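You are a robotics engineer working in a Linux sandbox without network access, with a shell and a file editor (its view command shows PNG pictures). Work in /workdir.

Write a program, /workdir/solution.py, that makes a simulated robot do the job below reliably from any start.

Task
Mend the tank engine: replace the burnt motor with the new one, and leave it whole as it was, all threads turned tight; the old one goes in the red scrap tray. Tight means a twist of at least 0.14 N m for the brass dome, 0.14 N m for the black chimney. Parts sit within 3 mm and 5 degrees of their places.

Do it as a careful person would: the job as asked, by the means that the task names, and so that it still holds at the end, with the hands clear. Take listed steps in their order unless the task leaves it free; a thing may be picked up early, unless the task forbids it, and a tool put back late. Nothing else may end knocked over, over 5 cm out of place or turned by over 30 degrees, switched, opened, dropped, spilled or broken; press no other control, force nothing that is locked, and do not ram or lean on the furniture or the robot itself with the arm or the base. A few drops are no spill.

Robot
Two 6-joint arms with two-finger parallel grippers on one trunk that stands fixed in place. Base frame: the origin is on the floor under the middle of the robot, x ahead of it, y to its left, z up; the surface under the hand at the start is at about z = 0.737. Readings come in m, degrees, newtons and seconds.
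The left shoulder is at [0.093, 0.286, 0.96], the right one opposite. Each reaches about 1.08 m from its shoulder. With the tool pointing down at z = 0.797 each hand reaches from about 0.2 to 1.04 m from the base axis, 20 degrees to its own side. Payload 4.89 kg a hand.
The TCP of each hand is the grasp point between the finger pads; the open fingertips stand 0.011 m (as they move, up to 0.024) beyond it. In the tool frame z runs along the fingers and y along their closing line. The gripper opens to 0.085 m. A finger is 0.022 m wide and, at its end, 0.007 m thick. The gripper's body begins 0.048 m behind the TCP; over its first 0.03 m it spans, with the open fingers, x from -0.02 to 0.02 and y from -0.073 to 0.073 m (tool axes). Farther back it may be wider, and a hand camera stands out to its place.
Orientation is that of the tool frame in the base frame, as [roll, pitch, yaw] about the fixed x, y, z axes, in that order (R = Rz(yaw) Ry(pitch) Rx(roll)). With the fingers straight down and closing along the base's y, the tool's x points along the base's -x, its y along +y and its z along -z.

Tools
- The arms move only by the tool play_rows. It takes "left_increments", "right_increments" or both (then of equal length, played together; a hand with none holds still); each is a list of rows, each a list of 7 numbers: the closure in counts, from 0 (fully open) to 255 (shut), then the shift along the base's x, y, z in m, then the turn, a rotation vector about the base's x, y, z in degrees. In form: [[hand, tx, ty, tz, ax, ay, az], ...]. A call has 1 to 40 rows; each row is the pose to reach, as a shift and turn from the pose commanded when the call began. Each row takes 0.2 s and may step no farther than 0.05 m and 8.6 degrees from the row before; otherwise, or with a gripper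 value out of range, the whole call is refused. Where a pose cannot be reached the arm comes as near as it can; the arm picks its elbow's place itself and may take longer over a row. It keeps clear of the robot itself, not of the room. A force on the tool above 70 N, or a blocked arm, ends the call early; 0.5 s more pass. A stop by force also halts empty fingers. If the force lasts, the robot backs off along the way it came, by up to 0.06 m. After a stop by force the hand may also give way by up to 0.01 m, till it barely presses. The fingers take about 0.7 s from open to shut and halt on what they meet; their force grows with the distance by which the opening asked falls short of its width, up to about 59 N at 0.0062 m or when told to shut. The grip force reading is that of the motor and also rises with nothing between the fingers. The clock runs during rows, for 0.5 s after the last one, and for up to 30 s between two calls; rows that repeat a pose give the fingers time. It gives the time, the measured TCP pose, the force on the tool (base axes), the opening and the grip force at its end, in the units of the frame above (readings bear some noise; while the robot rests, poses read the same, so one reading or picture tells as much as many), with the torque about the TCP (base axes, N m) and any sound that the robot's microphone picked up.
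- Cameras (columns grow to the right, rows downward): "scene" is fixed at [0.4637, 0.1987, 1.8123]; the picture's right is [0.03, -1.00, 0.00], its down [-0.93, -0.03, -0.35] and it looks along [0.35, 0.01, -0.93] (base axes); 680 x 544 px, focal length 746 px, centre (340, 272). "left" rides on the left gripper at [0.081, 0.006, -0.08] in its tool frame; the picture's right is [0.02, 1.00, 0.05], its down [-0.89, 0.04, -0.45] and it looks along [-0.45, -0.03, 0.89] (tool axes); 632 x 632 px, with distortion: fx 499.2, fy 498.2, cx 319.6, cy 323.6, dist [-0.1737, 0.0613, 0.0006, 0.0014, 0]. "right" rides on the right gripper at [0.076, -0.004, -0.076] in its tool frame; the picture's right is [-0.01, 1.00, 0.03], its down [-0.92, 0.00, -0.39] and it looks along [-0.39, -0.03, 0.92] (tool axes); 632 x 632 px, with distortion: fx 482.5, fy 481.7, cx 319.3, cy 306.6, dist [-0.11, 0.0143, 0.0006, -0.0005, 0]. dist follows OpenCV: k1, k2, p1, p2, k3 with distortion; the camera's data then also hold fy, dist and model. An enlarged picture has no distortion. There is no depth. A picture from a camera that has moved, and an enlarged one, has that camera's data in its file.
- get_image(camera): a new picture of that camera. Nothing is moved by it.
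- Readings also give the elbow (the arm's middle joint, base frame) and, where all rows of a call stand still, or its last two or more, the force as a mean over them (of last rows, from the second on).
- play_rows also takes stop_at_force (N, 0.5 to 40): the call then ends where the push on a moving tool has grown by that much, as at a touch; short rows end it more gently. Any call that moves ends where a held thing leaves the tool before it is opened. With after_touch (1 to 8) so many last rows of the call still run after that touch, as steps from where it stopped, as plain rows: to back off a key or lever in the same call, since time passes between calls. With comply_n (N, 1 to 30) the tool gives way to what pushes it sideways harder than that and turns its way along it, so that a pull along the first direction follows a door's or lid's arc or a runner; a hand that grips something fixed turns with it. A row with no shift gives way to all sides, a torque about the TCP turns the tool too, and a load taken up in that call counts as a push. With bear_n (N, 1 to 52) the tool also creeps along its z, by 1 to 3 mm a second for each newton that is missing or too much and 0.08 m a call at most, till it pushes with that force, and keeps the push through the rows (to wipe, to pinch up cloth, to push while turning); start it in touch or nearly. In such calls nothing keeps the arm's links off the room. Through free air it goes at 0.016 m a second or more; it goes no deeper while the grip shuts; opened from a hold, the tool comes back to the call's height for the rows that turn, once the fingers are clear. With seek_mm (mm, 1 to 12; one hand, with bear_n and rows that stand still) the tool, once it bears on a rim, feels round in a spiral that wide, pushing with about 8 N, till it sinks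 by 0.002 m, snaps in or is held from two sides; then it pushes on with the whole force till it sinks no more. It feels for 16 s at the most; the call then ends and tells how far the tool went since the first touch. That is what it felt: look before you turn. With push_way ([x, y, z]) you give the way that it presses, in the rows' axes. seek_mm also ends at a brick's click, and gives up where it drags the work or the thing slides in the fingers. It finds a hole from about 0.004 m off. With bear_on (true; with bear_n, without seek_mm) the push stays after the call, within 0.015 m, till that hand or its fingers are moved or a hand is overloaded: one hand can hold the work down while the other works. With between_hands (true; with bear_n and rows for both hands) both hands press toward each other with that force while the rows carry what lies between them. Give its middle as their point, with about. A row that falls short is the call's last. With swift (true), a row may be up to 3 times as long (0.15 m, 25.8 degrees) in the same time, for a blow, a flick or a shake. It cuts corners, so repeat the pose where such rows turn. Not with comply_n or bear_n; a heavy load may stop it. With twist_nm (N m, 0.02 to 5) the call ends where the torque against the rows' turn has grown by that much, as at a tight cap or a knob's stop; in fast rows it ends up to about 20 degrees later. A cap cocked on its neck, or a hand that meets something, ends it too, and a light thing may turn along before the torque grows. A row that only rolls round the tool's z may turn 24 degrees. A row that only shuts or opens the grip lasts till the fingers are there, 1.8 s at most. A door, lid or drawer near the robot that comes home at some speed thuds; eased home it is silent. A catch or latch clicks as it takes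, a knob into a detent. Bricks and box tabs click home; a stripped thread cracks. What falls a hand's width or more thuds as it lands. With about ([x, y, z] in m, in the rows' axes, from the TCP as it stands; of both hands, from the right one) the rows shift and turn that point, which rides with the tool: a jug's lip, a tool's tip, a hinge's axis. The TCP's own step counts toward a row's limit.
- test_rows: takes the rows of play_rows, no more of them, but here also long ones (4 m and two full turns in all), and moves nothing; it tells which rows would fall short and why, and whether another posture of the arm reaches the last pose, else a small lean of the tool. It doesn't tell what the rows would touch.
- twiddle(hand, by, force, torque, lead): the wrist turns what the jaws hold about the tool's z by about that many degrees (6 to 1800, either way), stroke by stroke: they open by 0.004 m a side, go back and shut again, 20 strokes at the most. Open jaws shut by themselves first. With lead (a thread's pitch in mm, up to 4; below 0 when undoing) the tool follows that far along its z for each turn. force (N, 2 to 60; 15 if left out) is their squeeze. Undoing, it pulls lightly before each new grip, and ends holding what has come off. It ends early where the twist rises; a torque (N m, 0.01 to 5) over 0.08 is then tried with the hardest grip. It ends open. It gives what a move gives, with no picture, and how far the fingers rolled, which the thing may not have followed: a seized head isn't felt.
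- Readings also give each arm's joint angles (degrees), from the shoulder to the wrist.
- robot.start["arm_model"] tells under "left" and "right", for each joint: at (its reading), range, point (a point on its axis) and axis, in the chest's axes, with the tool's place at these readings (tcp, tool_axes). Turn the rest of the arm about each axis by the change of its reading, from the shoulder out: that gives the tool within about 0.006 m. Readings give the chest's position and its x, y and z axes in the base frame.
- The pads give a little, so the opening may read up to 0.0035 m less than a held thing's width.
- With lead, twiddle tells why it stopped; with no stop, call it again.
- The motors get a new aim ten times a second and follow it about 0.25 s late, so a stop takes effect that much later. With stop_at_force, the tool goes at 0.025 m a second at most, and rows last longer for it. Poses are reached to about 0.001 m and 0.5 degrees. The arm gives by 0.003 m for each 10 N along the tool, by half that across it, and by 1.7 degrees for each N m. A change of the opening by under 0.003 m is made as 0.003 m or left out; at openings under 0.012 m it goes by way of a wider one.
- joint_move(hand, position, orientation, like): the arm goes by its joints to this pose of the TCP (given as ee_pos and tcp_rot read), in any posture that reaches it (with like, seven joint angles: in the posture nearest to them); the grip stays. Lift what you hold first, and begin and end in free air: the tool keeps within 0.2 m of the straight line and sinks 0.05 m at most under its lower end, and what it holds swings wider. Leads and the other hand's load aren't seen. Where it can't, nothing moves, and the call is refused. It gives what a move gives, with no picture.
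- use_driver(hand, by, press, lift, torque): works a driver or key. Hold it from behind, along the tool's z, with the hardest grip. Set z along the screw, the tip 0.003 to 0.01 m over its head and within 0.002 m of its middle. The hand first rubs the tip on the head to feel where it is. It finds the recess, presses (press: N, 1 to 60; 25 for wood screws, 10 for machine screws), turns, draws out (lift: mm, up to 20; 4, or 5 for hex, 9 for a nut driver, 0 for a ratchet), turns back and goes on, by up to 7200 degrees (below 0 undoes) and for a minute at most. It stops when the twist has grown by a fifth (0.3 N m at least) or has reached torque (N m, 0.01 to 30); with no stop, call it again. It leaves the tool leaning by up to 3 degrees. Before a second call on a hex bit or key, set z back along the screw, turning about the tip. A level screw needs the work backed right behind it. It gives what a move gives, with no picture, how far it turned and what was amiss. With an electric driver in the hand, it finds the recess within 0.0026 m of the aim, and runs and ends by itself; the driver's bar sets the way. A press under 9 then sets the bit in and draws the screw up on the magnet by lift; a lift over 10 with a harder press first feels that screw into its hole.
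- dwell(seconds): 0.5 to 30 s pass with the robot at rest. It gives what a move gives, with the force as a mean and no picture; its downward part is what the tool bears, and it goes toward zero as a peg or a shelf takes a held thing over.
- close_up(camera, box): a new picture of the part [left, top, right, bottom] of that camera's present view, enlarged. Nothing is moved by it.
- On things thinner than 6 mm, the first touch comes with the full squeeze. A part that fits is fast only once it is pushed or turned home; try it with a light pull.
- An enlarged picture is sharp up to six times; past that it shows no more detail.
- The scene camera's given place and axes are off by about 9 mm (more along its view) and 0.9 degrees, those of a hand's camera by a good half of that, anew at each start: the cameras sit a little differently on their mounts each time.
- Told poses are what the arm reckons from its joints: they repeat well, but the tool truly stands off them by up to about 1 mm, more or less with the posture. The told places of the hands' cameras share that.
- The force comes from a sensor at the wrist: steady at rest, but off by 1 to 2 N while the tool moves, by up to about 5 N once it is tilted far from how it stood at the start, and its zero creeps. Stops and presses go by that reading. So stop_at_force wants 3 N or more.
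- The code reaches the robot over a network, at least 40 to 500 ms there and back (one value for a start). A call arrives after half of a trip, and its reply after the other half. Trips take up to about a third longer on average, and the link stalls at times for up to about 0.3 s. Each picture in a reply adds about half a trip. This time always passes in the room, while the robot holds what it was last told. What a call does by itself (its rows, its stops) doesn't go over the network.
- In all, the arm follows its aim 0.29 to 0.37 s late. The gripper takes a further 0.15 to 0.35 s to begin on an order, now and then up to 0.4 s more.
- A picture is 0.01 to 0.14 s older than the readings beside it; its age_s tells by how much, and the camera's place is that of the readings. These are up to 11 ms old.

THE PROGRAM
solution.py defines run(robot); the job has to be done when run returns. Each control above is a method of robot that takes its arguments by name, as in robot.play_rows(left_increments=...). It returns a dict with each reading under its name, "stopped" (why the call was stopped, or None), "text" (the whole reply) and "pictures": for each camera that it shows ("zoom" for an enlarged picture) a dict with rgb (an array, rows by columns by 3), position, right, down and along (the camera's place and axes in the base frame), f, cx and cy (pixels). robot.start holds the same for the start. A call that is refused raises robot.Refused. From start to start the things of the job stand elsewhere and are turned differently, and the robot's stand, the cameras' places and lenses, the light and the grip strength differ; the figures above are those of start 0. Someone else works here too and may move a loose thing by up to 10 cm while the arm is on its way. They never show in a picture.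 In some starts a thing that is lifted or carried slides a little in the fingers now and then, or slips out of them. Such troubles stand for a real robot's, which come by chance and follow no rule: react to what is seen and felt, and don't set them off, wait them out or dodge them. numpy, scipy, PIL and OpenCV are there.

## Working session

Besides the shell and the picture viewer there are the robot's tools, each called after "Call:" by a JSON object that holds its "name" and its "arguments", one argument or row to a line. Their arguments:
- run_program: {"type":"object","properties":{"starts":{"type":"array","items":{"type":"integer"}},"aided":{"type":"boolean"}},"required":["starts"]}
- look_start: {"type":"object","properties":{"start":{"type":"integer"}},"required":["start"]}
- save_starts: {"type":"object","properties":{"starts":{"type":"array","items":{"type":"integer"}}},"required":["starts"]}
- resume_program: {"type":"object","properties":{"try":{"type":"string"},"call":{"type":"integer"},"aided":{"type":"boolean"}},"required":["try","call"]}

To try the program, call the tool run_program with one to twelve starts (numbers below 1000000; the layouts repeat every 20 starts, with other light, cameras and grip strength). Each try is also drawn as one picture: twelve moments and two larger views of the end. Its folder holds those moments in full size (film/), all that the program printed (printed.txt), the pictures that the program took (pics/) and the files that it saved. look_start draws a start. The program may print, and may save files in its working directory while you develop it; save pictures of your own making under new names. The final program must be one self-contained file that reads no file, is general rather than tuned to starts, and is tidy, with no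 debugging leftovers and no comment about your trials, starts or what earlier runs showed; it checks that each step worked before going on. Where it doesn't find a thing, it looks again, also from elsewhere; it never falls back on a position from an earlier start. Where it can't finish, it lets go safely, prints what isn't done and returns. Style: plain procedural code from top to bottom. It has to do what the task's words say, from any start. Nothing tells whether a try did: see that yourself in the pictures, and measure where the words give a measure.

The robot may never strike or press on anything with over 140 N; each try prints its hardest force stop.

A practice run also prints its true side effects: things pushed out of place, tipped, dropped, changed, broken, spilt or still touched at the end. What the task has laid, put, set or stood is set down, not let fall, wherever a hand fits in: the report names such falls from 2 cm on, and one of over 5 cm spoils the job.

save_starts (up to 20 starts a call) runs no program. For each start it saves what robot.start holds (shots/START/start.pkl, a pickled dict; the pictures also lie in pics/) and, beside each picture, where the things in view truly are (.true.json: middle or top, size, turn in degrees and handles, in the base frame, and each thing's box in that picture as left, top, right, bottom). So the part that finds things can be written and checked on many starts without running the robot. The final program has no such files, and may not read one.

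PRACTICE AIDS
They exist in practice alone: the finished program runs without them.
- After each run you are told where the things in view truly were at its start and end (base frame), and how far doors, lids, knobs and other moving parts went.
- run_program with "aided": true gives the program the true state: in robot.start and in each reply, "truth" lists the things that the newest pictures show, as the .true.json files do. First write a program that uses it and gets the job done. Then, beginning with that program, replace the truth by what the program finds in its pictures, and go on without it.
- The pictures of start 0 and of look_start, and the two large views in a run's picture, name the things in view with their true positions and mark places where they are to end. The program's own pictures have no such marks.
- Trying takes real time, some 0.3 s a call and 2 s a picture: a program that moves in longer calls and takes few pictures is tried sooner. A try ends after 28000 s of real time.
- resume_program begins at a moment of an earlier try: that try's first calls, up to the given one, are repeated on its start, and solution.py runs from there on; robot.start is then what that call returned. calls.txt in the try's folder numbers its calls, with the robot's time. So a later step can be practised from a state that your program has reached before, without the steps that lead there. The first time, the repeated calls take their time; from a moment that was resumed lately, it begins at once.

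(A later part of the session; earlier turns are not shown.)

View /workdir/tmp/m1.png

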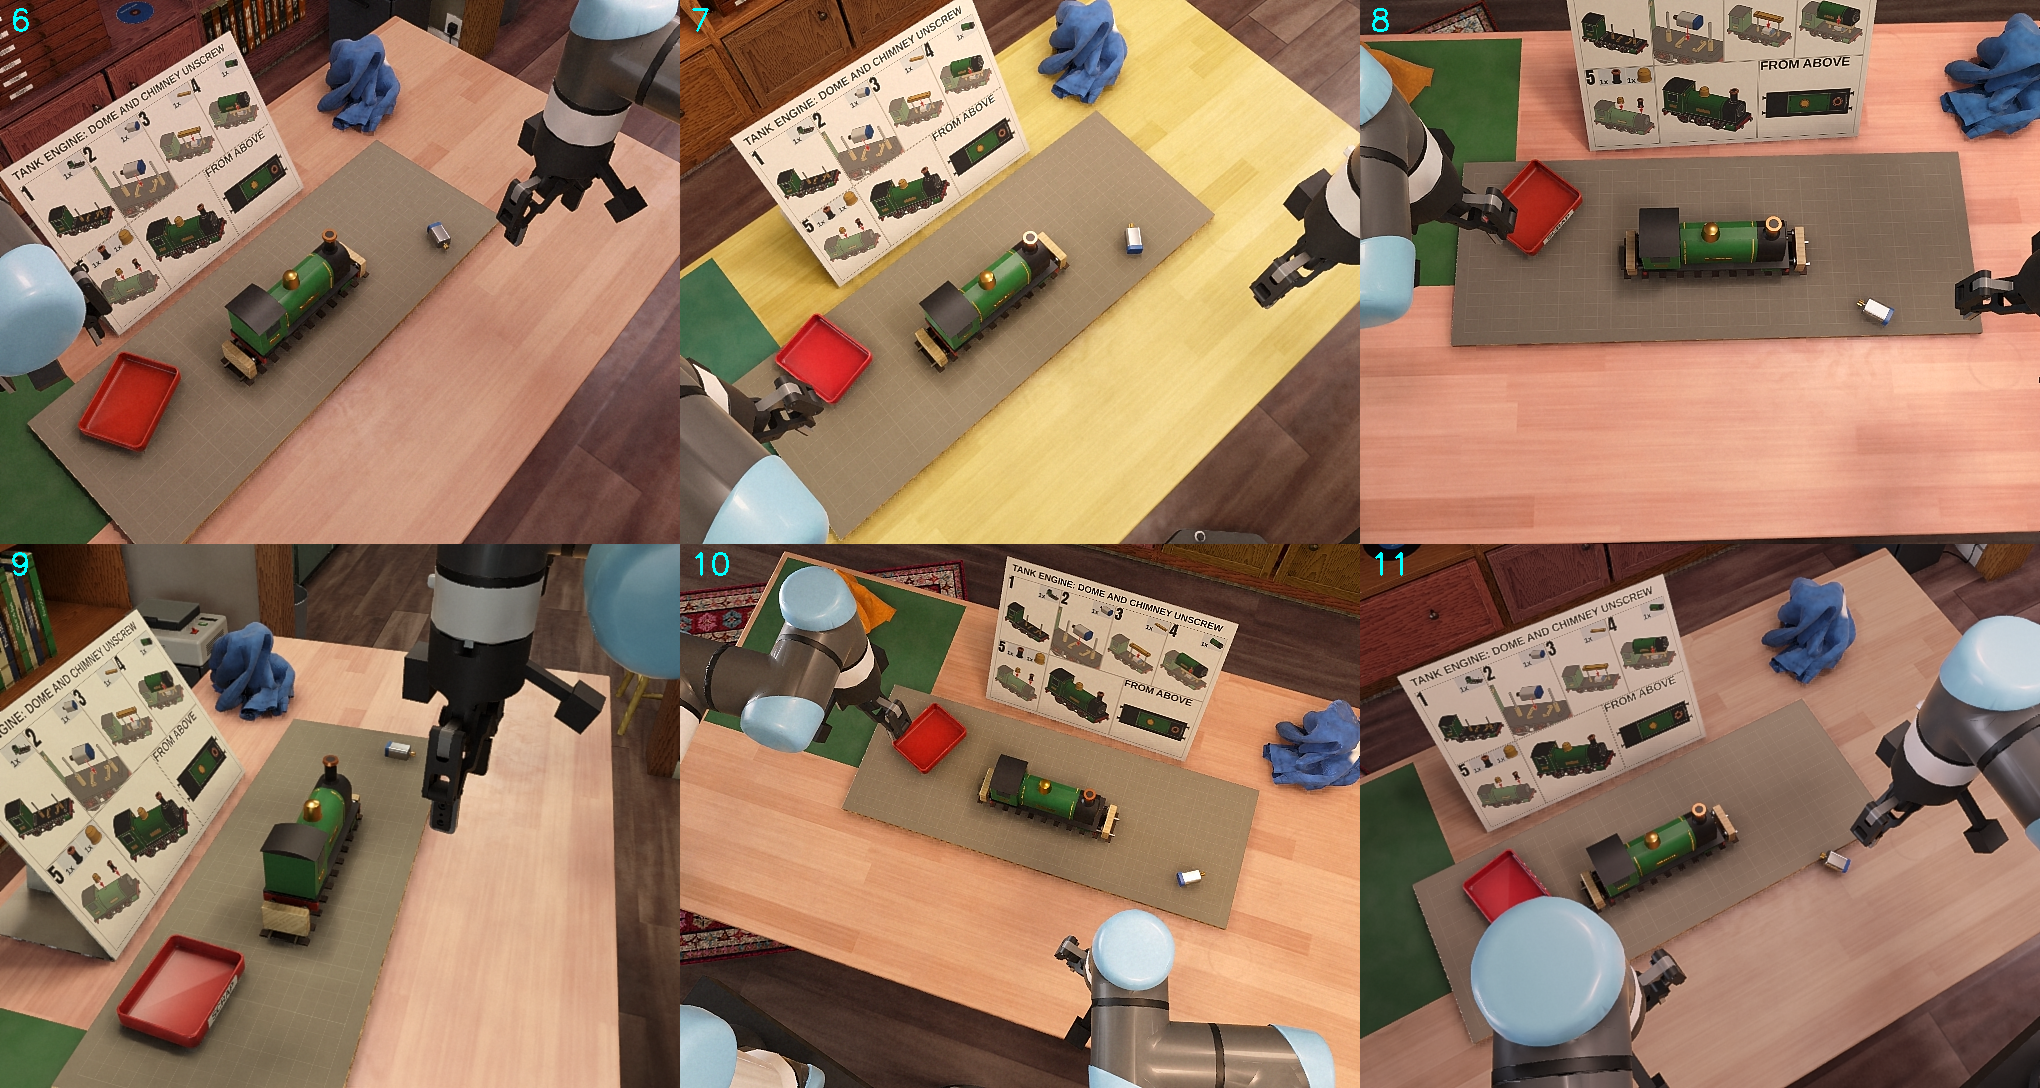

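View /workdir/tmp/m2.png

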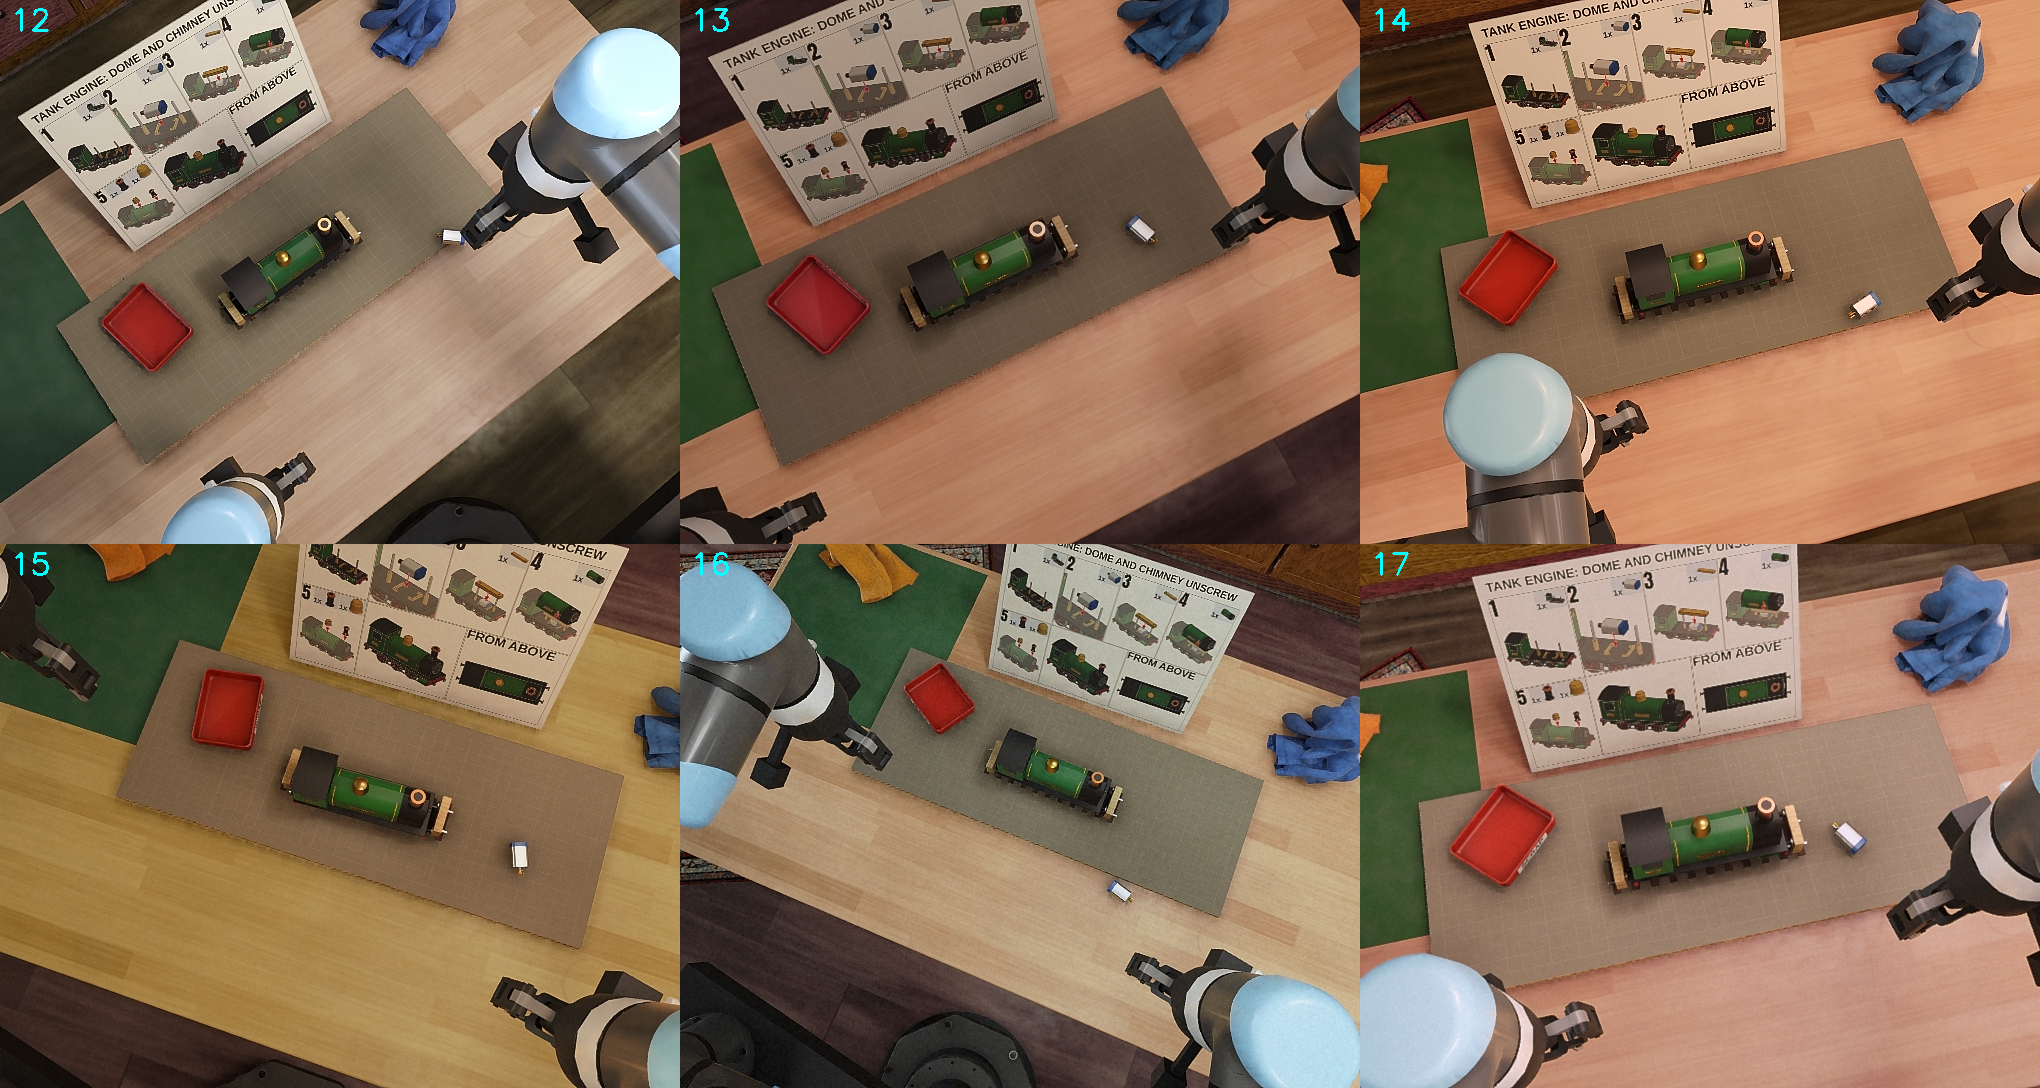

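```bash
cd /workdir; mkdir -p dev; cat > dev/base.py <<'EOF'
import numpy as np, cv2, pickle
from scipy.spatial.transform import Rotation as Rot

S = {"grip": {"left": 0, "right": 0}}

def rot_of(r, hand):
    return Rot.from_euler("xyz", r[hand + "_tcp_rot"], degrees=True)

def down(yaw, tilt=0.0):
    """tool down; yaw=0: closing along base y, camera toward the robot"""
    return Rot.from_euler("z", yaw, degrees=True) * Rot.from_euler("y", tilt, degrees=True) * Rot.from_euler("xyz", [180, 0, 180], degrees=True)

def init(robot):
    S["r"] = robot.start
    S["cmd"] = {h: (np.array(robot.start[h + "_ee_pos"]), rot_of(robot.start, h)) for h in ("left", "right")}

def show(r, hand, tag=""):
    print(tag, "t", r["clock"], "pos", r[hand + "_ee_pos"], "rot", r[hand + "_tcp_rot"], "F", r[hand + "_force"], "M", r[hand + "_moment"], "w", r[hand + "_gripper_width"], "gf", r[hand + "_grip_force"], "stop", r["stopped"])

def move(robot, hand, pos=None, rot=None, grip=None, step=0.03, hold=0, tag="", **kw):
    p0, r0 = np.array(S["r"][hand + "_ee_pos"]), rot_of(S["r"], hand)
    pos = p0 if pos is None else np.array(pos, float)
    rot = r0 if rot is None else rot
    if grip is not None: S["grip"][hand] = grip
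    d = pos - p0
    rv = (rot * r0.inv()).as_rotvec(degrees=True)
    n = int(max(1, np.ceil(np.linalg.norm(d) / step), np.ceil(np.linalg.norm(rv) / 7)))
    n = min(n, 40 - hold)
    rows = [[S["grip"][hand], *(d * k / n), *(rv * k / n)] for k in range(1, n + 1)]
    rows += [rows[-1]] * hold
    r = robot.play_rows(**{hand + "_increments": [[float(x) for x in q] for q in rows]}, **kw)
    S["r"] = r
    show(r, hand, tag)
    return r

def truth(r):
    t = r["truth"]
    if isinstance(t, dict): t = t["things"]
    return {x["name"]: x for x in t}
EOF
cat > dev/e1.py <<'EOF'
def run(robot):
    init(robot)
    print(robot.start["truth"])
    print([m for m in dir(robot) if not m.startswith("_")])
    T = truth(robot.start)
    r = robot.close_up(camera="scene", box=[140, 0, 320, 144])
    print(r["text"]); print(r.keys()); print({k: v for k, v in r["pictures"]["zoom"].items() if k != "rgb"}, r["pictures"]["zoom"]["rgb"].shape)
    r = robot.close_up(camera="scene", box=[290, 0, 460, 136])
    b = np.array(T["saddle tank boiler"]["centre"]); yaw = T["saddle tank boiler"]["yaw"] + 90
    r = move(robot, "left", b + [-0.03, 0, 0.2], down(yaw, -25))
    print(r["text"], r["pictures"].keys())
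    r = robot.get_image(camera="left")
    print(r["text"], r["pictures"].keys())
    r = move(robot, "left", b + [0, 0, 0.13], down(yaw, 0))
    r = robot.get_image(camera="left")
    r = move(robot, "left", b + [-0.09, -0.02, 0.06], down(yaw, -35))
    r = robot.get_image(camera="left")
    r = move(robot, "left", b + [0.03, 0, 0.13], down(yaw, 25))
    r = robot.get_image(camera="left")
    r = move(robot, "left", b + [0.03, 0.04, 0.16], down(yaw, -45))
    r = robot.get_image(camera="left")
    for bx in ([100,150,350,400],[300,150,550,400]):
        r = robot.close_up(camera="left", box=bx)
    print({k: v for k, v in r["pictures"]["zoom"].items() if k != "rgb"}, r["pictures"]["zoom"]["rgb"].shape)
EOF
cat dev/base.py dev/e1.py > solution.py
```

```text
(no output)
```

Call:
{"name": "run_program", "arguments": {
  "starts": [0],
  "aided": true
}}

```text
start 0: the program ran to its end; ended at 14 s after 14 calls; force stops 0; side effects: none; picture: runs/002_start0/film.png
truly, at the start (base frame, m): new motor middle [0.78, -0.102, 0.761], turned 21.0 degrees; saddle tank boiler middle [0.815, 0.176, 0.828], turned -75.0 degrees; brass dome middle [0.806, 0.209, 0.867], turned 55.0 degrees; black chimney middle [0.828, 0.126, 0.872], turned -75.0 degrees; engine scrap top [0.808, 0.504, 0.755], turned -125.0 degrees
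truly, at the end (base frame, m): new motor middle [0.78, -0.102, 0.761], turned 21.0 degrees; saddle tank boiler middle [0.815, 0.176, 0.828], turned -75.0 degrees; brass dome middle [0.806, 0.209, 0.867], turned 55.0 degrees; black chimney middle [0.828, 0.126, 0.872], turned -75.0 degrees; engine scrap top [0.808, 0.504, 0.755], turned -125.0 degrees; tank engine chassis middle [0.808, 0.201, 0.816], turned -75.0 degrees; engine project board middle [0.827, 0.206, 0.767], turned -75.0 degrees; engine leaflet middle [1.098, 0.248, 0.87], turned -75.0 degrees; red scrap tray middle [0.808, 0.504, 0.763], turned -125.0 degrees
]}, {'name': 'brass dome', 'centre': [0.806, 0.209, 0.867], 'size': [0.027, 0.027, 0.024], 'yaw': 55.0, 'tilt': 0, 'foot_top_z': [0.855, 0.879]}, {'name': 'black chimney', 'centre': [0.828, 0.126, 0.872], 'size': [0.025, 0.025, 0.036], 'yaw': -75.0, 'tilt': 0, 'foot_top_z': [0.855, 0.89]}, {'name': 'engine scrap', 'top': [0.808, 0.504, 0.755], 'size': [0.123, 0.093], 'yaw': -125.0}]
['Refused', 'start']
3.78 times; it has an f, cx and cy of its own
dict_keys(['stopped', 'text', '3.78 times; it has an f, cx and cy of its own', 'truth', 'pictures'])
{'position': array([0.4637, 0.1987, 1.8123]), 'right': array([ 0.0279, -0.9996,  0.    ]), 'down': array([-0.9345, -0.0261, -0.355 ]), 'along': array([ 0.3548,  0.0099, -0.9349]), 'f': 2816.9, 'cx': 755.6, 'cy': 1027.6, 'age_s': 0.052} (544, 680, 3)
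 t 3.8 pos [0.7857, 0.1757, 1.0277] rot [180.0, 24.8, -165.0] F [0.1, 0.6, -0.7] M [-0.05, 0.0, -0.03] w 0.0852 gf 0.0 stop None
clock: 3.8
left_ee_pos: [0.7857, 0.1757, 1.0277]
left_tcp_rot: [180.0, 24.8, -165.0]
left_force: [0.1, 0.6, -0.7]
left_moment: [-0.05, 0.0, -0.03]
left_gripper_width: 0.0852
left_grip_force: 0.0
left_joint angles: [12.0, 28.9, 0.0, 79.3, 130.6, 100.9, 24.8]
left_elbow: [0.2589, 0.3701, 1.3322]
right_ee_pos: [0.5548, -0.0816, 1.0458]
right_tcp_rot: [179.9, 0.0, -180.0]
right_force: [0.1, 0.1, -0.1]
right_moment: [-0.02, 0.01, 0.01]
right_gripper_width: 0.0852
right_grip_force: 0.1
right_joint angles: [21.4, 13.8, 0.0, 88.7, 102.5, 89.9, 21.4]
right_elbow: [0.1521, -0.3769, 1.373]
left joints allow a turn about the tool's z of: [200.0, -150.0]
chest position: [-0.0, -0.0001, 0.96]
chest axes: [[1.0, -0.0001, 0.0], [0.0001, 1.0, 0.0], [0.0, 0.0, 1.0]] dict_keys([])
taken dict_keys(['left'])
 t 5.5 pos [0.8144, 0.176, 0.9585] rot [180.0, 0.2, -165.0] F [-0.6, -0.7, 0.1] M [0.1, -0.08, 0.0] w 0.0852 gf 0.0 stop None
 t 7.5 pos [0.7247, 0.1563, 0.8881] rot [179.8, 35.0, -165.2] F [0.5, 1.2, -1.7] M [-0.07, -0.03, -0.06] w 0.0852 gf 0.0 stop None
 t 10.2 pos [0.8342, 0.1746, 0.9515] rot [-179.9, -19.7, -165.0] F [-1.0, -0.9, 1.9] M [0.13, -0.21, -0.03] w 0.0852 gf 0.1 stop None
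 t 13.1 pos [0.8447, 0.2157, 0.9881] rot [179.9, 44.9, -165.0] F [0.1, 1.6, -2.1] M [-0.08, -0.17, -0.15] w 0.0852 gf 0.1 stop None
{'position': array([0.7327, 0.1909, 0.9878]), 'right': array([-0.2393,  0.9698, -0.0456]), 'down': array([0.2938, 0.1171, 0.9487]), 'along': array([ 0.9254,  0.2136, -0.313 ]), 'f': 1195.6, 'cx': 48.3, 'cy': 441.3, 'age_s': 0.029} (632, 632, 3)
```

```bash
cd /workdir; ls runs/002_start0 runs/002_start0/pics; cat runs/002_start0/calls.txt | cut -c1-200; cat > dev/mont.py <<'EOF'
import sys, cv2, numpy as np
# usage: mont.py out cols size files...
out, cols, size = sys.argv[1], int(sys.argv[2]), int(sys.argv[3])
ims=[]
for f in sys.argv[4:]:
    im=cv2.imread(f)
    s=size/max(im.shape[:2])
    im=cv2.resize(im,None,fx=s,fy=s,interpolation=cv2.INTER_AREA if s<1 else cv2.INTER_CUBIC)
    c=np.zeros((size,size,3),np.uint8); c[:im.shape[0],:im.shape[1]]=im[:size,:size]
    cv2.putText(c,'/'.join(f.split('/')[-3::2])[-32:],(3,14),0,0.45,(255,255,0),1)
    ims.append(c)
while len(ims)%cols: ims.append(np.zeros_like(ims[0]))
cv2.imwrite(out,np.vstack([np.hstack(ims[i:i+cols]) for i in range(0,len(ims),cols)]))
EOF
python3 dev/mont.py tmp/a.png 3 632 $(ls runs/002_start0/pics/*.png | tail -9)
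```

```text
runs/002_start0:
calls.txt
film
film.png
pics
printed.txt
solution.py

runs/002_start0/pics:
000_left.json
000_left.png
000_right.json
000_right.png
000_scene.json
000_scene.png
001_zoom.json
001_zoom.png
002_zoom.json
002_zoom.png
004_left.json
004_left.png
007_left.json
007_left.png
009_left.json
009_left.png
011_left.json
011_left.png
014_left.json
014_left.png
015_zoom.json
015_zoom.png
016_zoom.json
016_zoom.png
1 0.1 s close_up
2 0.2 s close_up
3 3.8 s play_rows
4 3.9 s get_image
5 5.5 s play_rows
6 5.6 s get_image
7 7.5 s play_rows
8 7.5 s get_image
9 10.2 s play_rows
10 10.3 s get_image
11 13.1 s play_rows
12 13.2 s get_image
13 13.4 s close_up
14 13.5 s close_up
```

View /workdir/tmp/a.png

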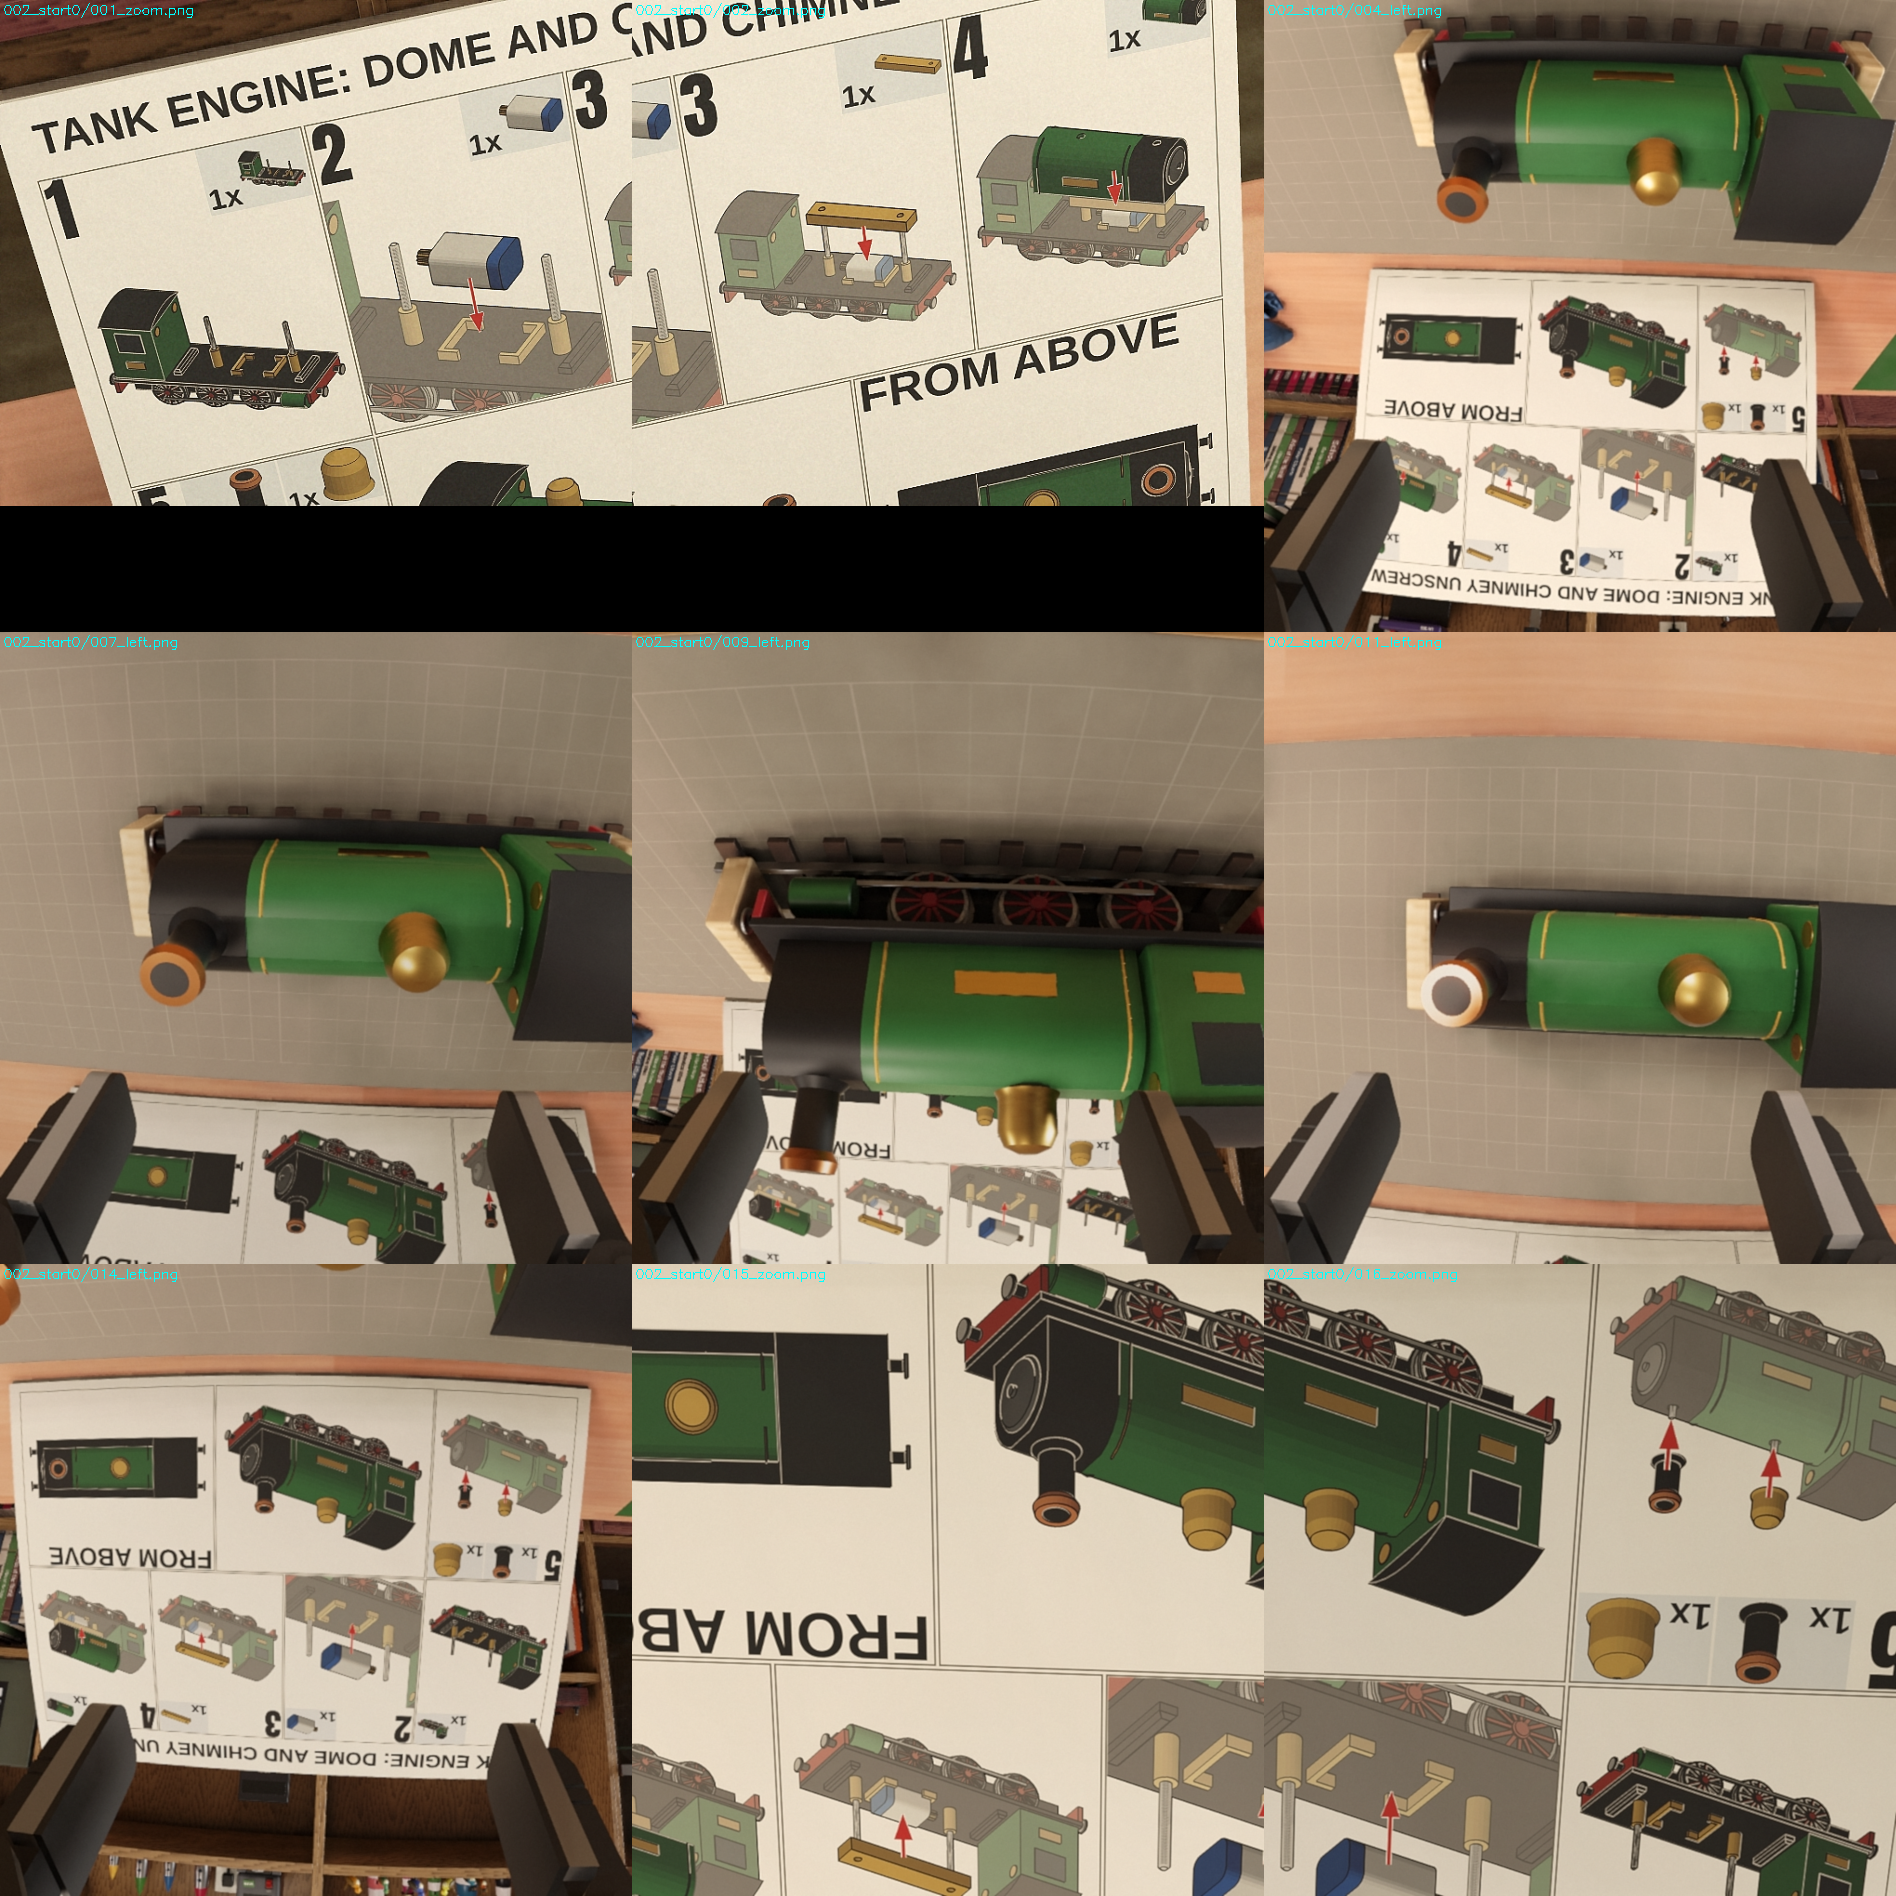

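```bash
cd /workdir; python3 -c "
import json,pickle,numpy as np
for s in range(20):
    t={x['name']:x for x in json.load(open(f'shots/{s}/pics/000_scene.true.json'))['things']}
    d=pickle.load(open(f'shots/{s}/start.pkl','rb'))
    c=np.array(d['chest position']); 
    o=[]
    for n in ['brass dome','black chimney','new motor','engine scrap']:
        p=np.array(t[n].get('centre',t[n].get('top')))
        o.append('%s L%.3f R%.3f'%(n[-5:],*[np.linalg.norm((p-c-d['arm_model'][h]['point'][0])[:2]) for h in ('left','right')]))
    print(s,c,*o, [round(d['pictures'][h]['f']) for h in ('left','right','scene')])
"
cat > dev/e2.py <<'EOF'
def tr(robot, *names):
    r = robot.get_image(camera="left")
    for n, x in truth(r).items():
        if not names or any(k in n for k in names): print("   ", n, x.get("centre"), x["size"], x["yaw"], x.get("tilt"), x.get("foot_top_z"))
    return truth(r)
def extra(r):
    print("   TEXT:", [l for l in r["text"].split("\n") if not l.startswith(("left_", "right_", "chest", "clock"))])
def run(robot):
    init(robot)
    T = truth(robot.start)
    H = "left"
    b = np.array(T["saddle tank boiler"]["centre"]); yaw = T["saddle tank boiler"]["yaw"] + 90
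    u = Rot.from_euler("z", yaw, degrees=True).apply([1, 0, 0])
    zb = T["new motor"]["foot_top_z"][0]
    for name, dz in (("brass dome", 0.004), ("black chimney", 0.008)):
        c = np.array(T[name]["centre"])
        move(robot, H, c + [0, 0, 0.06], down(yaw), grip=110)
        move(robot, H, c + [0, 0, dz], down(yaw), step=0.015)
        tr(robot, name)
        move(robot, H, grip=190, hold=2)
        tr(robot, name)
        for k in range(8):
            r = robot.twiddle(hand=H, by=-360, force=20, torque=0.6, lead=-1.5)
            S["r"] = r; show(r, H, "twiddle"); extra(r)
            tr(robot, name)
            if "off" in r["text"]: break
        p = np.array(r[H + "_ee_pos"])
        move(robot, H, grip=200, hold=2)
        move(robot, H, p + [0, 0, 0.04], step=0.01)
        t = tr(robot, name)
        q = c - 0.09 * u; q[2] = p[2] + 0.04
        move(robot, H, q, down(yaw))
        q[2] = zb + (q[2] - t[name]["foot_top_z"][0]) + 0.008
        move(robot, H, q, down(yaw))
        q[2] -= 0.015
        r = move(robot, H, q, down(yaw), step=0.002, stop_at_force=4); extra(r)
        move(robot, H, grip=110)
        move(robot, H, q + [0, 0, 0.16])
        tr(robot, name)
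EOF
cat dev/base.py dev/e2.py > solution.py
```

```text
0 [-0.0e+00 -1.0e-04  9.6e-01]  dome L0.775 R0.976 imney L0.822 R0.942 motor L0.889 R0.787 scrap L0.753 R1.189 [499, 482, 746]
1 [-0.000e+00  1.000e-04  9.599e-01]  dome L0.822 R0.717 imney L0.872 R0.680 motor L0.956 R0.547 scrap L0.772 R0.932 [571, 552, 683]
2 [-1.000e-04  1.000e-04  9.601e-01]  dome L0.951 R0.833 imney L0.987 R0.793 motor L0.999 R0.654 scrap L0.939 R1.043 [546, 524, 747]
3 [ 0.000e+00 -2.000e-04  9.601e-01]  dome L0.894 R0.771 imney L0.936 R0.734 motor L1.014 R0.655 scrap L0.877 R0.975 [498, 554, 685]
4 [-2.0e-04  1.0e-04  9.6e-01]  dome L0.801 R0.822 imney L0.844 R0.780 motor L0.920 R0.700 scrap L0.790 R1.053 [507, 507, 747]
5 [1.000e-04 2.000e-04 9.601e-01]  dome L0.965 R0.749 imney L1.006 R0.711 motor L1.092 R0.663 scrap L0.944 R0.952 [568, 526, 747]
6 [-0.     -0.      0.9602]  dome L0.778 R0.839 imney L0.835 R0.812 motor L0.939 R0.704 scrap L0.709 R1.028 [548, 571, 674]
7 [ 1.000e-04 -1.000e-04  9.602e-01]  dome L0.734 R0.883 imney L0.781 R0.843 motor L0.848 R0.715 scrap L0.744 R1.114 [515, 489, 650]
8 [0.   0.   0.96]  dome L0.700 R0.886 imney L0.742 R0.842 motor L0.773 R0.695 scrap L0.700 R1.113 [549, 500, 747]
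9 [ 1.0e-04 -0.0e+00  9.6e-01]  dome L0.707 R0.917 imney L0.748 R0.874 motor L0.861 R0.737 scrap L0.715 R1.123 [556, 544, 716]
10 [-0.0e+00 -1.0e-04  9.6e-01]  dome L0.719 R0.943 imney L0.763 R0.907 motor L0.873 R0.790 scrap L0.695 R1.139 [564, 549, 747]
11 [-0.   -0.    0.96]  dome L0.862 R0.704 imney L0.910 R0.666 motor L0.938 R0.480 scrap L0.818 R0.893 [509, 548, 649]
12 [0.000e+00 1.000e-04 9.601e-01]  dome L0.898 R0.820 imney L0.944 R0.789 motor L0.986 R0.634 scrap L0.851 R0.994 [562, 474, 639]
13 [0.000e+00 1.000e-04 9.601e-01]  dome L0.931 R0.818 imney L0.977 R0.786 motor L1.050 R0.706 scrap L0.893 R0.995 [528, 505, 700]
14 [-2.0e-04  1.0e-04  9.6e-01]  dome L0.902 R0.807 imney L0.938 R0.764 motor L0.937 R0.612 scrap L0.907 R1.042 [484, 499, 721]
15 [ 2.000e-04 -1.000e-04  9.599e-01]  dome L0.695 R0.908 imney L0.741 R0.872 motor L0.845 R0.796 scrap L0.684 R1.109 [546, 522, 657]
16 [-0.0e+00  2.0e-04  9.6e-01]  dome L0.767 R0.947 imney L0.808 R0.908 motor L0.769 R0.720 scrap L0.763 R1.164 [475, 576, 543]
17 [-0.0e+00 -1.0e-04  9.6e-01]  dome L0.987 R0.731 imney L1.036 R0.702 motor L1.100 R0.655 scrap L0.952 R0.939 [549, 525, 747]
18 [0.     0.     0.9601]  dome L0.753 R0.765 imney L0.809 R0.735 motor L0.896 R0.631 scrap L0.686 R0.955 [508, 546, 707]
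19 [0.000e+00 1.000e-04 9.599e-01]  dome L0.871 R0.923 imney L0.909 R0.888 motor L0.884 R0.688 scrap L0.846 R1.118 [578, 552, 714]
```

Call:
{"name": "run_program", "arguments": {
  "starts": [0],
  "aided": true
}}

```text
start 0: the program ran to its end; ended at 348 s after 50 calls; force stops 0; side effects: none; picture: runs/003_start0/film.png
truly, at the start (base frame, m): new motor middle [0.78, -0.102, 0.761], turned 21.0 degrees; saddle tank boiler middle [0.815, 0.176, 0.828], turned -75.0 degrees; brass dome middle [0.806, 0.209, 0.867], turned 55.0 degrees; black chimney middle [0.828, 0.126, 0.872], turned -75.0 degrees; engine scrap top [0.808, 0.504, 0.755], turned -125.0 degrees
truly, at the end (base frame, m): new motor middle [0.78, -0.102, 0.761], turned 21.0 degrees; saddle tank boiler middle [0.815, 0.175, 0.828], turned -75.0 degrees; brass dome middle [0.72, 0.185, 0.763], turned -19.0 degrees; black chimney middle [0.741, 0.103, 0.769], turned 97.0 degrees; engine scrap top [0.808, 0.504, 0.755], turned -125.0 degrees; tank engine chassis middle [0.808, 0.201, 0.816], turned -75.0 degrees; engine project board middle [0.827, 0.206, 0.767], turned -75.0 degrees; engine leaflet middle [1.098, 0.248, 0.87], turned -75.0 degrees; red scrap tray middle [0.808, 0.504, 0.763], turned -125.0 degrees
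op None
    black chimney [0.828, 0.126, 0.872] [0.025, 0.025, 0.036] -75.0 0 [0.855, 0.89]
twiddle t 268.5 pos [0.8276, 0.1263, 0.8813] rot [-179.7, -0.2, -165.1] F [0.6, 0.1, -0.5] M [-0.03, 0.09, 0.0] w 0.0321 gf 0.1 stop None
   TEXT: ['fingers rolled: -360.0', 'strokes: 4']
    black chimney [0.828, 0.126, 0.873] [0.025, 0.025, 0.036] -76.0 0 [0.855, 0.891]
twiddle t 309.3 pos [0.8285, 0.1264, 0.8826] rot [-179.9, 0.1, -165.4] F [0.0, 0.6, -0.2] M [-0.09, 0.02, 0.01] w 0.0321 gf 0.1 stop None
   TEXT: ['fingers rolled: -360.0', 'strokes: 4']
    black chimney [0.829, 0.126, 0.874] [0.025, 0.025, 0.036] -76.0 0 [0.856, 0.892]
twiddle t 332.7 pos [0.8288, 0.1265, 0.8884] rot [-179.8, 0.3, -45.6] F [-0.3, -0.4, -1.5] M [0.05, -0.03, -0.02] w 0.0219 gf 58.4 stop it has come off its thread and is still held
   TEXT: ['fingers rolled: -300.0', 'strokes: 3', 'stopped: it has come off its thread and is still held']
    black chimney [0.829, 0.126, 0.88] [0.025, 0.025, 0.036] -136.0 0 [0.862, 0.897]
 t 334.2 pos [0.8288, 0.1265, 0.8883] rot [-179.8, 0.3, -45.6] F [0.0, -0.6, -1.6] M [0.06, 0.01, -0.02] w 0.0219 gf 20.5 stop None
 t 336.0 pos [0.8289, 0.1266, 0.9284] rot [-179.8, 0.3, -45.6] F [0.3, -0.1, -1.2] M [0.0, 0.03, -0.03] w 0.0219 gf 21.5 stop None
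    black chimney [0.829, 0.126, 0.92] [0.025, 0.025, 0.036] -136.0 0 [0.902, 0.938]
 t 340.6 pos [0.7411, 0.1026, 0.9286] rot [179.9, -0.1, -164.9] F [0.6, 0.3, -1.0] M [-0.04, 0.1, 0.01] w 0.0219 gf 19.9 stop None
 t 342.4 pos [0.7408, 0.1023, 0.7855] rot [180.0, 0.0, -164.9] F [-0.1, 0.1, -0.8] M [-0.04, -0.01, 0.01] w 0.0219 gf 19.4 stop None
 t 344.5 pos [0.7416, 0.1023, 0.7771] rot [180.0, 0.0, -164.9] F [-0.4, 0.4, 1.1] M [-0.04, -0.07, 0.01] w 0.0219 gf 20.0 stop stopped in row 8 (left hand): the force on the tool changed by as much as was asked; the commanded pose now lies on the row's line, as far along as the tool got
   TEXT: ["left joints allow a turn about the tool's z of: [200.0, -140.0]", "stopped in row 8 (left hand): the force on the tool changed by as much as was asked; the commanded pose now lies on the row's line, as far along as the tool got"]
 t 346.1 pos [0.7408, 0.1031, 0.7772] rot [180.0, 0.0, -164.9] F [-0.4, -0.3, -0.5] M [0.03, -0.04, -0.01] w 0.0489 gf 0.1 stop None
 t 348.1 pos [0.741, 0.1025, 0.9307] rot [180.0, 0.0, -164.9] F [-0.7, -0.2, -2.0] M [0.01, -0.1, -0.02] w 0.0489 gf 0.0 stop None
    black chimney [0.741, 0.103, 0.769] [0.025, 0.025, 0.036] 97.0 0 [0.751, 0.786]
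```

```bash
cd /workdir; head -42 runs/003_start0/printed.txt | cut -c1-190
```

```text
 t 3.8 pos [0.8059, 0.2086, 0.9268] rot [179.9, 0.0, -165.1] F [-1.0, -0.7, 0.7] M [0.1, -0.1, 0.0] w 0.0483 gf 0.0 stop None
 t 5.4 pos [0.8064, 0.2095, 0.8756] rot [179.9, 0.0, -165.1] F [-2.5, -0.5, 8.9] M [0.07, 0.02, 0.03] w 0.0483 gf 1.8 stop None
    brass dome [0.806, 0.209, 0.867] [0.027, 0.027, 0.024] 55.0 0 [0.855, 0.879]
 t 7.7 pos [0.8071, 0.209, 0.8786] rot [-180.0, 0.3, -165.0] F [-0.5, -0.1, 13.6] M [0.1, 0.03, -0.02] w 0.0243 gf 22.2 stop None
    brass dome [0.807, 0.208, 0.867] [0.027, 0.027, 0.024] 55.0 0 [0.855, 0.879]
twiddle t 47.0 pos [0.8059, 0.2086, 0.8792] rot [-179.8, 0.3, -165.2] F [-0.2, -1.1, -0.1] M [0.15, -0.04, 0.0] w 0.0372 gf 0.0 stop None
   TEXT: ['fingers rolled: -360.0', 'strokes: 4']
    brass dome [0.806, 0.208, 0.868] [0.027, 0.027, 0.024] 55.0 0 [0.856, 0.879]
twiddle t 86.7 pos [0.8055, 0.2084, 0.8806] rot [-179.8, 0.9, -165.7] F [0.0, -0.6, 0.2] M [0.08, 0.01, 0.0] w 0.0369 gf 0.1 stop None
   TEXT: ['fingers rolled: -360.0', 'strokes: 4']
    brass dome [0.806, 0.208, 0.868] [0.027, 0.027, 0.024] 55.0 0 [0.856, 0.88]
twiddle t 138.0 pos [0.8059, 0.2081, 0.8823] rot [-179.5, 1.0, -158.3] F [0.0, -0.6, 0.1] M [0.05, 0.01, 0.03] w 0.0363 gf 0.1 stop None
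   TEXT: ['fingers rolled: -360.0', 'strokes: 5']
    brass dome [0.806, 0.207, 0.869] [0.027, 0.027, 0.024] 43.0 0 [0.857, 0.881]
twiddle t 152.0 pos [0.8057, 0.2078, 0.8824] rot [-179.7, 1.2, -149.2] F [0.0, -0.6, -0.1] M [0.07, 0.0, 0.0] w 0.0357 gf 0.1 stop the twist at the wrist rose to the torque asked for
   TEXT: ['fingers rolled: -5.0', 'strokes: 2', 'stopped: the twist at the wrist rose to the torque asked for']
    brass dome [0.807, 0.208, 0.869] [0.027, 0.027, 0.024] 41.0 0 [0.857, 0.881]
twiddle t 166.7 pos [0.8054, 0.2073, 0.8822] rot [-179.7, 1.2, -138.5] F [-0.2, -0.9, 0.0] M [0.11, -0.02, -0.01] w 0.0357 gf 0.1 stop the twist at the wrist rose to the torque asked for
   TEXT: ['fingers rolled: -5.0', 'strokes: 2', 'stopped: the twist at the wrist rose to the torque asked for']
    brass dome [0.807, 0.208, 0.869] [0.027, 0.027, 0.024] 41.0 0 [0.857, 0.881]
twiddle t 180.8 pos [0.8057, 0.2073, 0.8826] rot [-179.6, 1.3, -126.2] F [0.3, -0.2, 0.1] M [0.02, 0.07, -0.01] w 0.0357 gf 0.1 stop the twist at the wrist rose to the torque asked for
   TEXT: ['fingers rolled: -6.0', 'strokes: 2', 'stopped: the twist at the wrist rose to the torque asked for']
    brass dome [0.807, 0.208, 0.869] [0.027, 0.027, 0.024] 41.0 0 [0.857, 0.881]
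twiddle t 194.9 pos [0.8057, 0.2075, 0.8831] rot [-179.7, 1.6, -115.8] F [0.3, -0.1, -0.4] M [0.01, 0.06, 0.01] w 0.0357 gf 0.1 stop the twist at the wrist rose to the torque asked for
   TEXT: ['fingers rolled: -5.0', 'strokes: 2', 'stopped: the twist at the wrist rose to the torque asked for']
    brass dome [0.807, 0.208, 0.869] [0.027, 0.027, 0.024] 41.0 0 [0.857, 0.881]
twiddle t 209.3 pos [0.8057, 0.2071, 0.8832] rot [-179.7, 1.9, -104.3] F [0.4, -0.6, -0.6] M [0.07, 0.06, 0.0] w 0.0357 gf 0.0 stop the twist at the wrist rose to the torque asked for
   TEXT: ['fingers rolled: -5.0', 'strokes: 2', 'stopped: the twist at the wrist rose to the torque asked for']
    brass dome [0.806, 0.208, 0.869] [0.027, 0.027, 0.024] 41.0 0 [0.857, 0.881]
 t 212.2 pos [0.8057, 0.2071, 0.8833] rot [-179.7, 1.9, -104.3] F [0.4, -0.8, -0.2] M [0.1, 0.08, 0.0] w 0.0237 gf 35.3 stop None
 t 213.8 pos [0.8061, 0.2072, 0.9229] rot [-179.7, 1.9, -104.3] F [-0.3, -0.7, -1.6] M [0.08, -0.04, 0.01] w 0.0237 gf 35.8 stop None
    brass dome [0.807, 0.208, 0.909] [0.027, 0.027, 0.024] 41.0 0 [0.897, 0.92]
 t 216.5 pos [0.719, 0.1858, 0.9232] rot [180.0, -0.2, -165.2] F [0.3, 0.1, -1.0] M [-0.02, 0.05, 0.01] w 0.0237 gf 35.8 stop None
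 t 218.3 pos [0.7188, 0.1859, 0.7852] rot [180.0, -0.2, -165.2] F [0.3, -0.8, -1.1] M [0.08, 0.04, 0.01] w 0.0237 gf 36.2 stop None
 t 220.3 pos [0.7198, 0.1857, 0.7772] rot [-179.9, 0.3, -164.7] F [-0.8, -0.2, 1.3] M [0.0, -0.12, 0.01] w 0.0237 gf 35.2 stop stopped in row 7 (left hand): the force on the tool changed by 
   TEXT: ["left joints allow a turn about the tool's z of: [190.0, -150.0]", "stopped in row 7 (left hand): the force on the tool changed by as much as was asked; the commanded pose now lies
 t 221.9 pos [0.7193, 0.1857, 0.7773] rot [-179.9, 0.3, -164.7] F [0.2, -0.7, 0.2] M [0.09, 0.04, 0.01] w 0.0489 gf 0.1 stop None
 t 223.9 pos [0.7182, 0.1858, 0.9303] rot [-179.9, 0.3, -164.7] F [0.0, -0.7, -0.4] M [0.07, 0.02, 0.0] w 0.0489 gf 0.1 stop None
    brass dome [0.72, 0.185, 0.763] [0.027, 0.027, 0.024] -19.0 0 [0.751, 0.774]
 t 225.9 pos [0.8282, 0.1255, 0.932] rot [179.8, -0.2, -165.0] F [-0.9, -0.3, 0.2] M [-0.01, -0.1, 0.0] w 0.0489 gf 0.1 stop None
 t 227.4 pos [0.8286, 0.1266, 0.88] rot [179.9, -0.2, -165.0] F [0.2, -0.4, 0.1] M [0.05, 0.03, 0.01] w 0.0489 gf 0.0 stop None
    black chimney [0.828, 0.126, 0.872] [0.025, 0.025, 0.036] -75.0 0 [0.855, 0.89]
```

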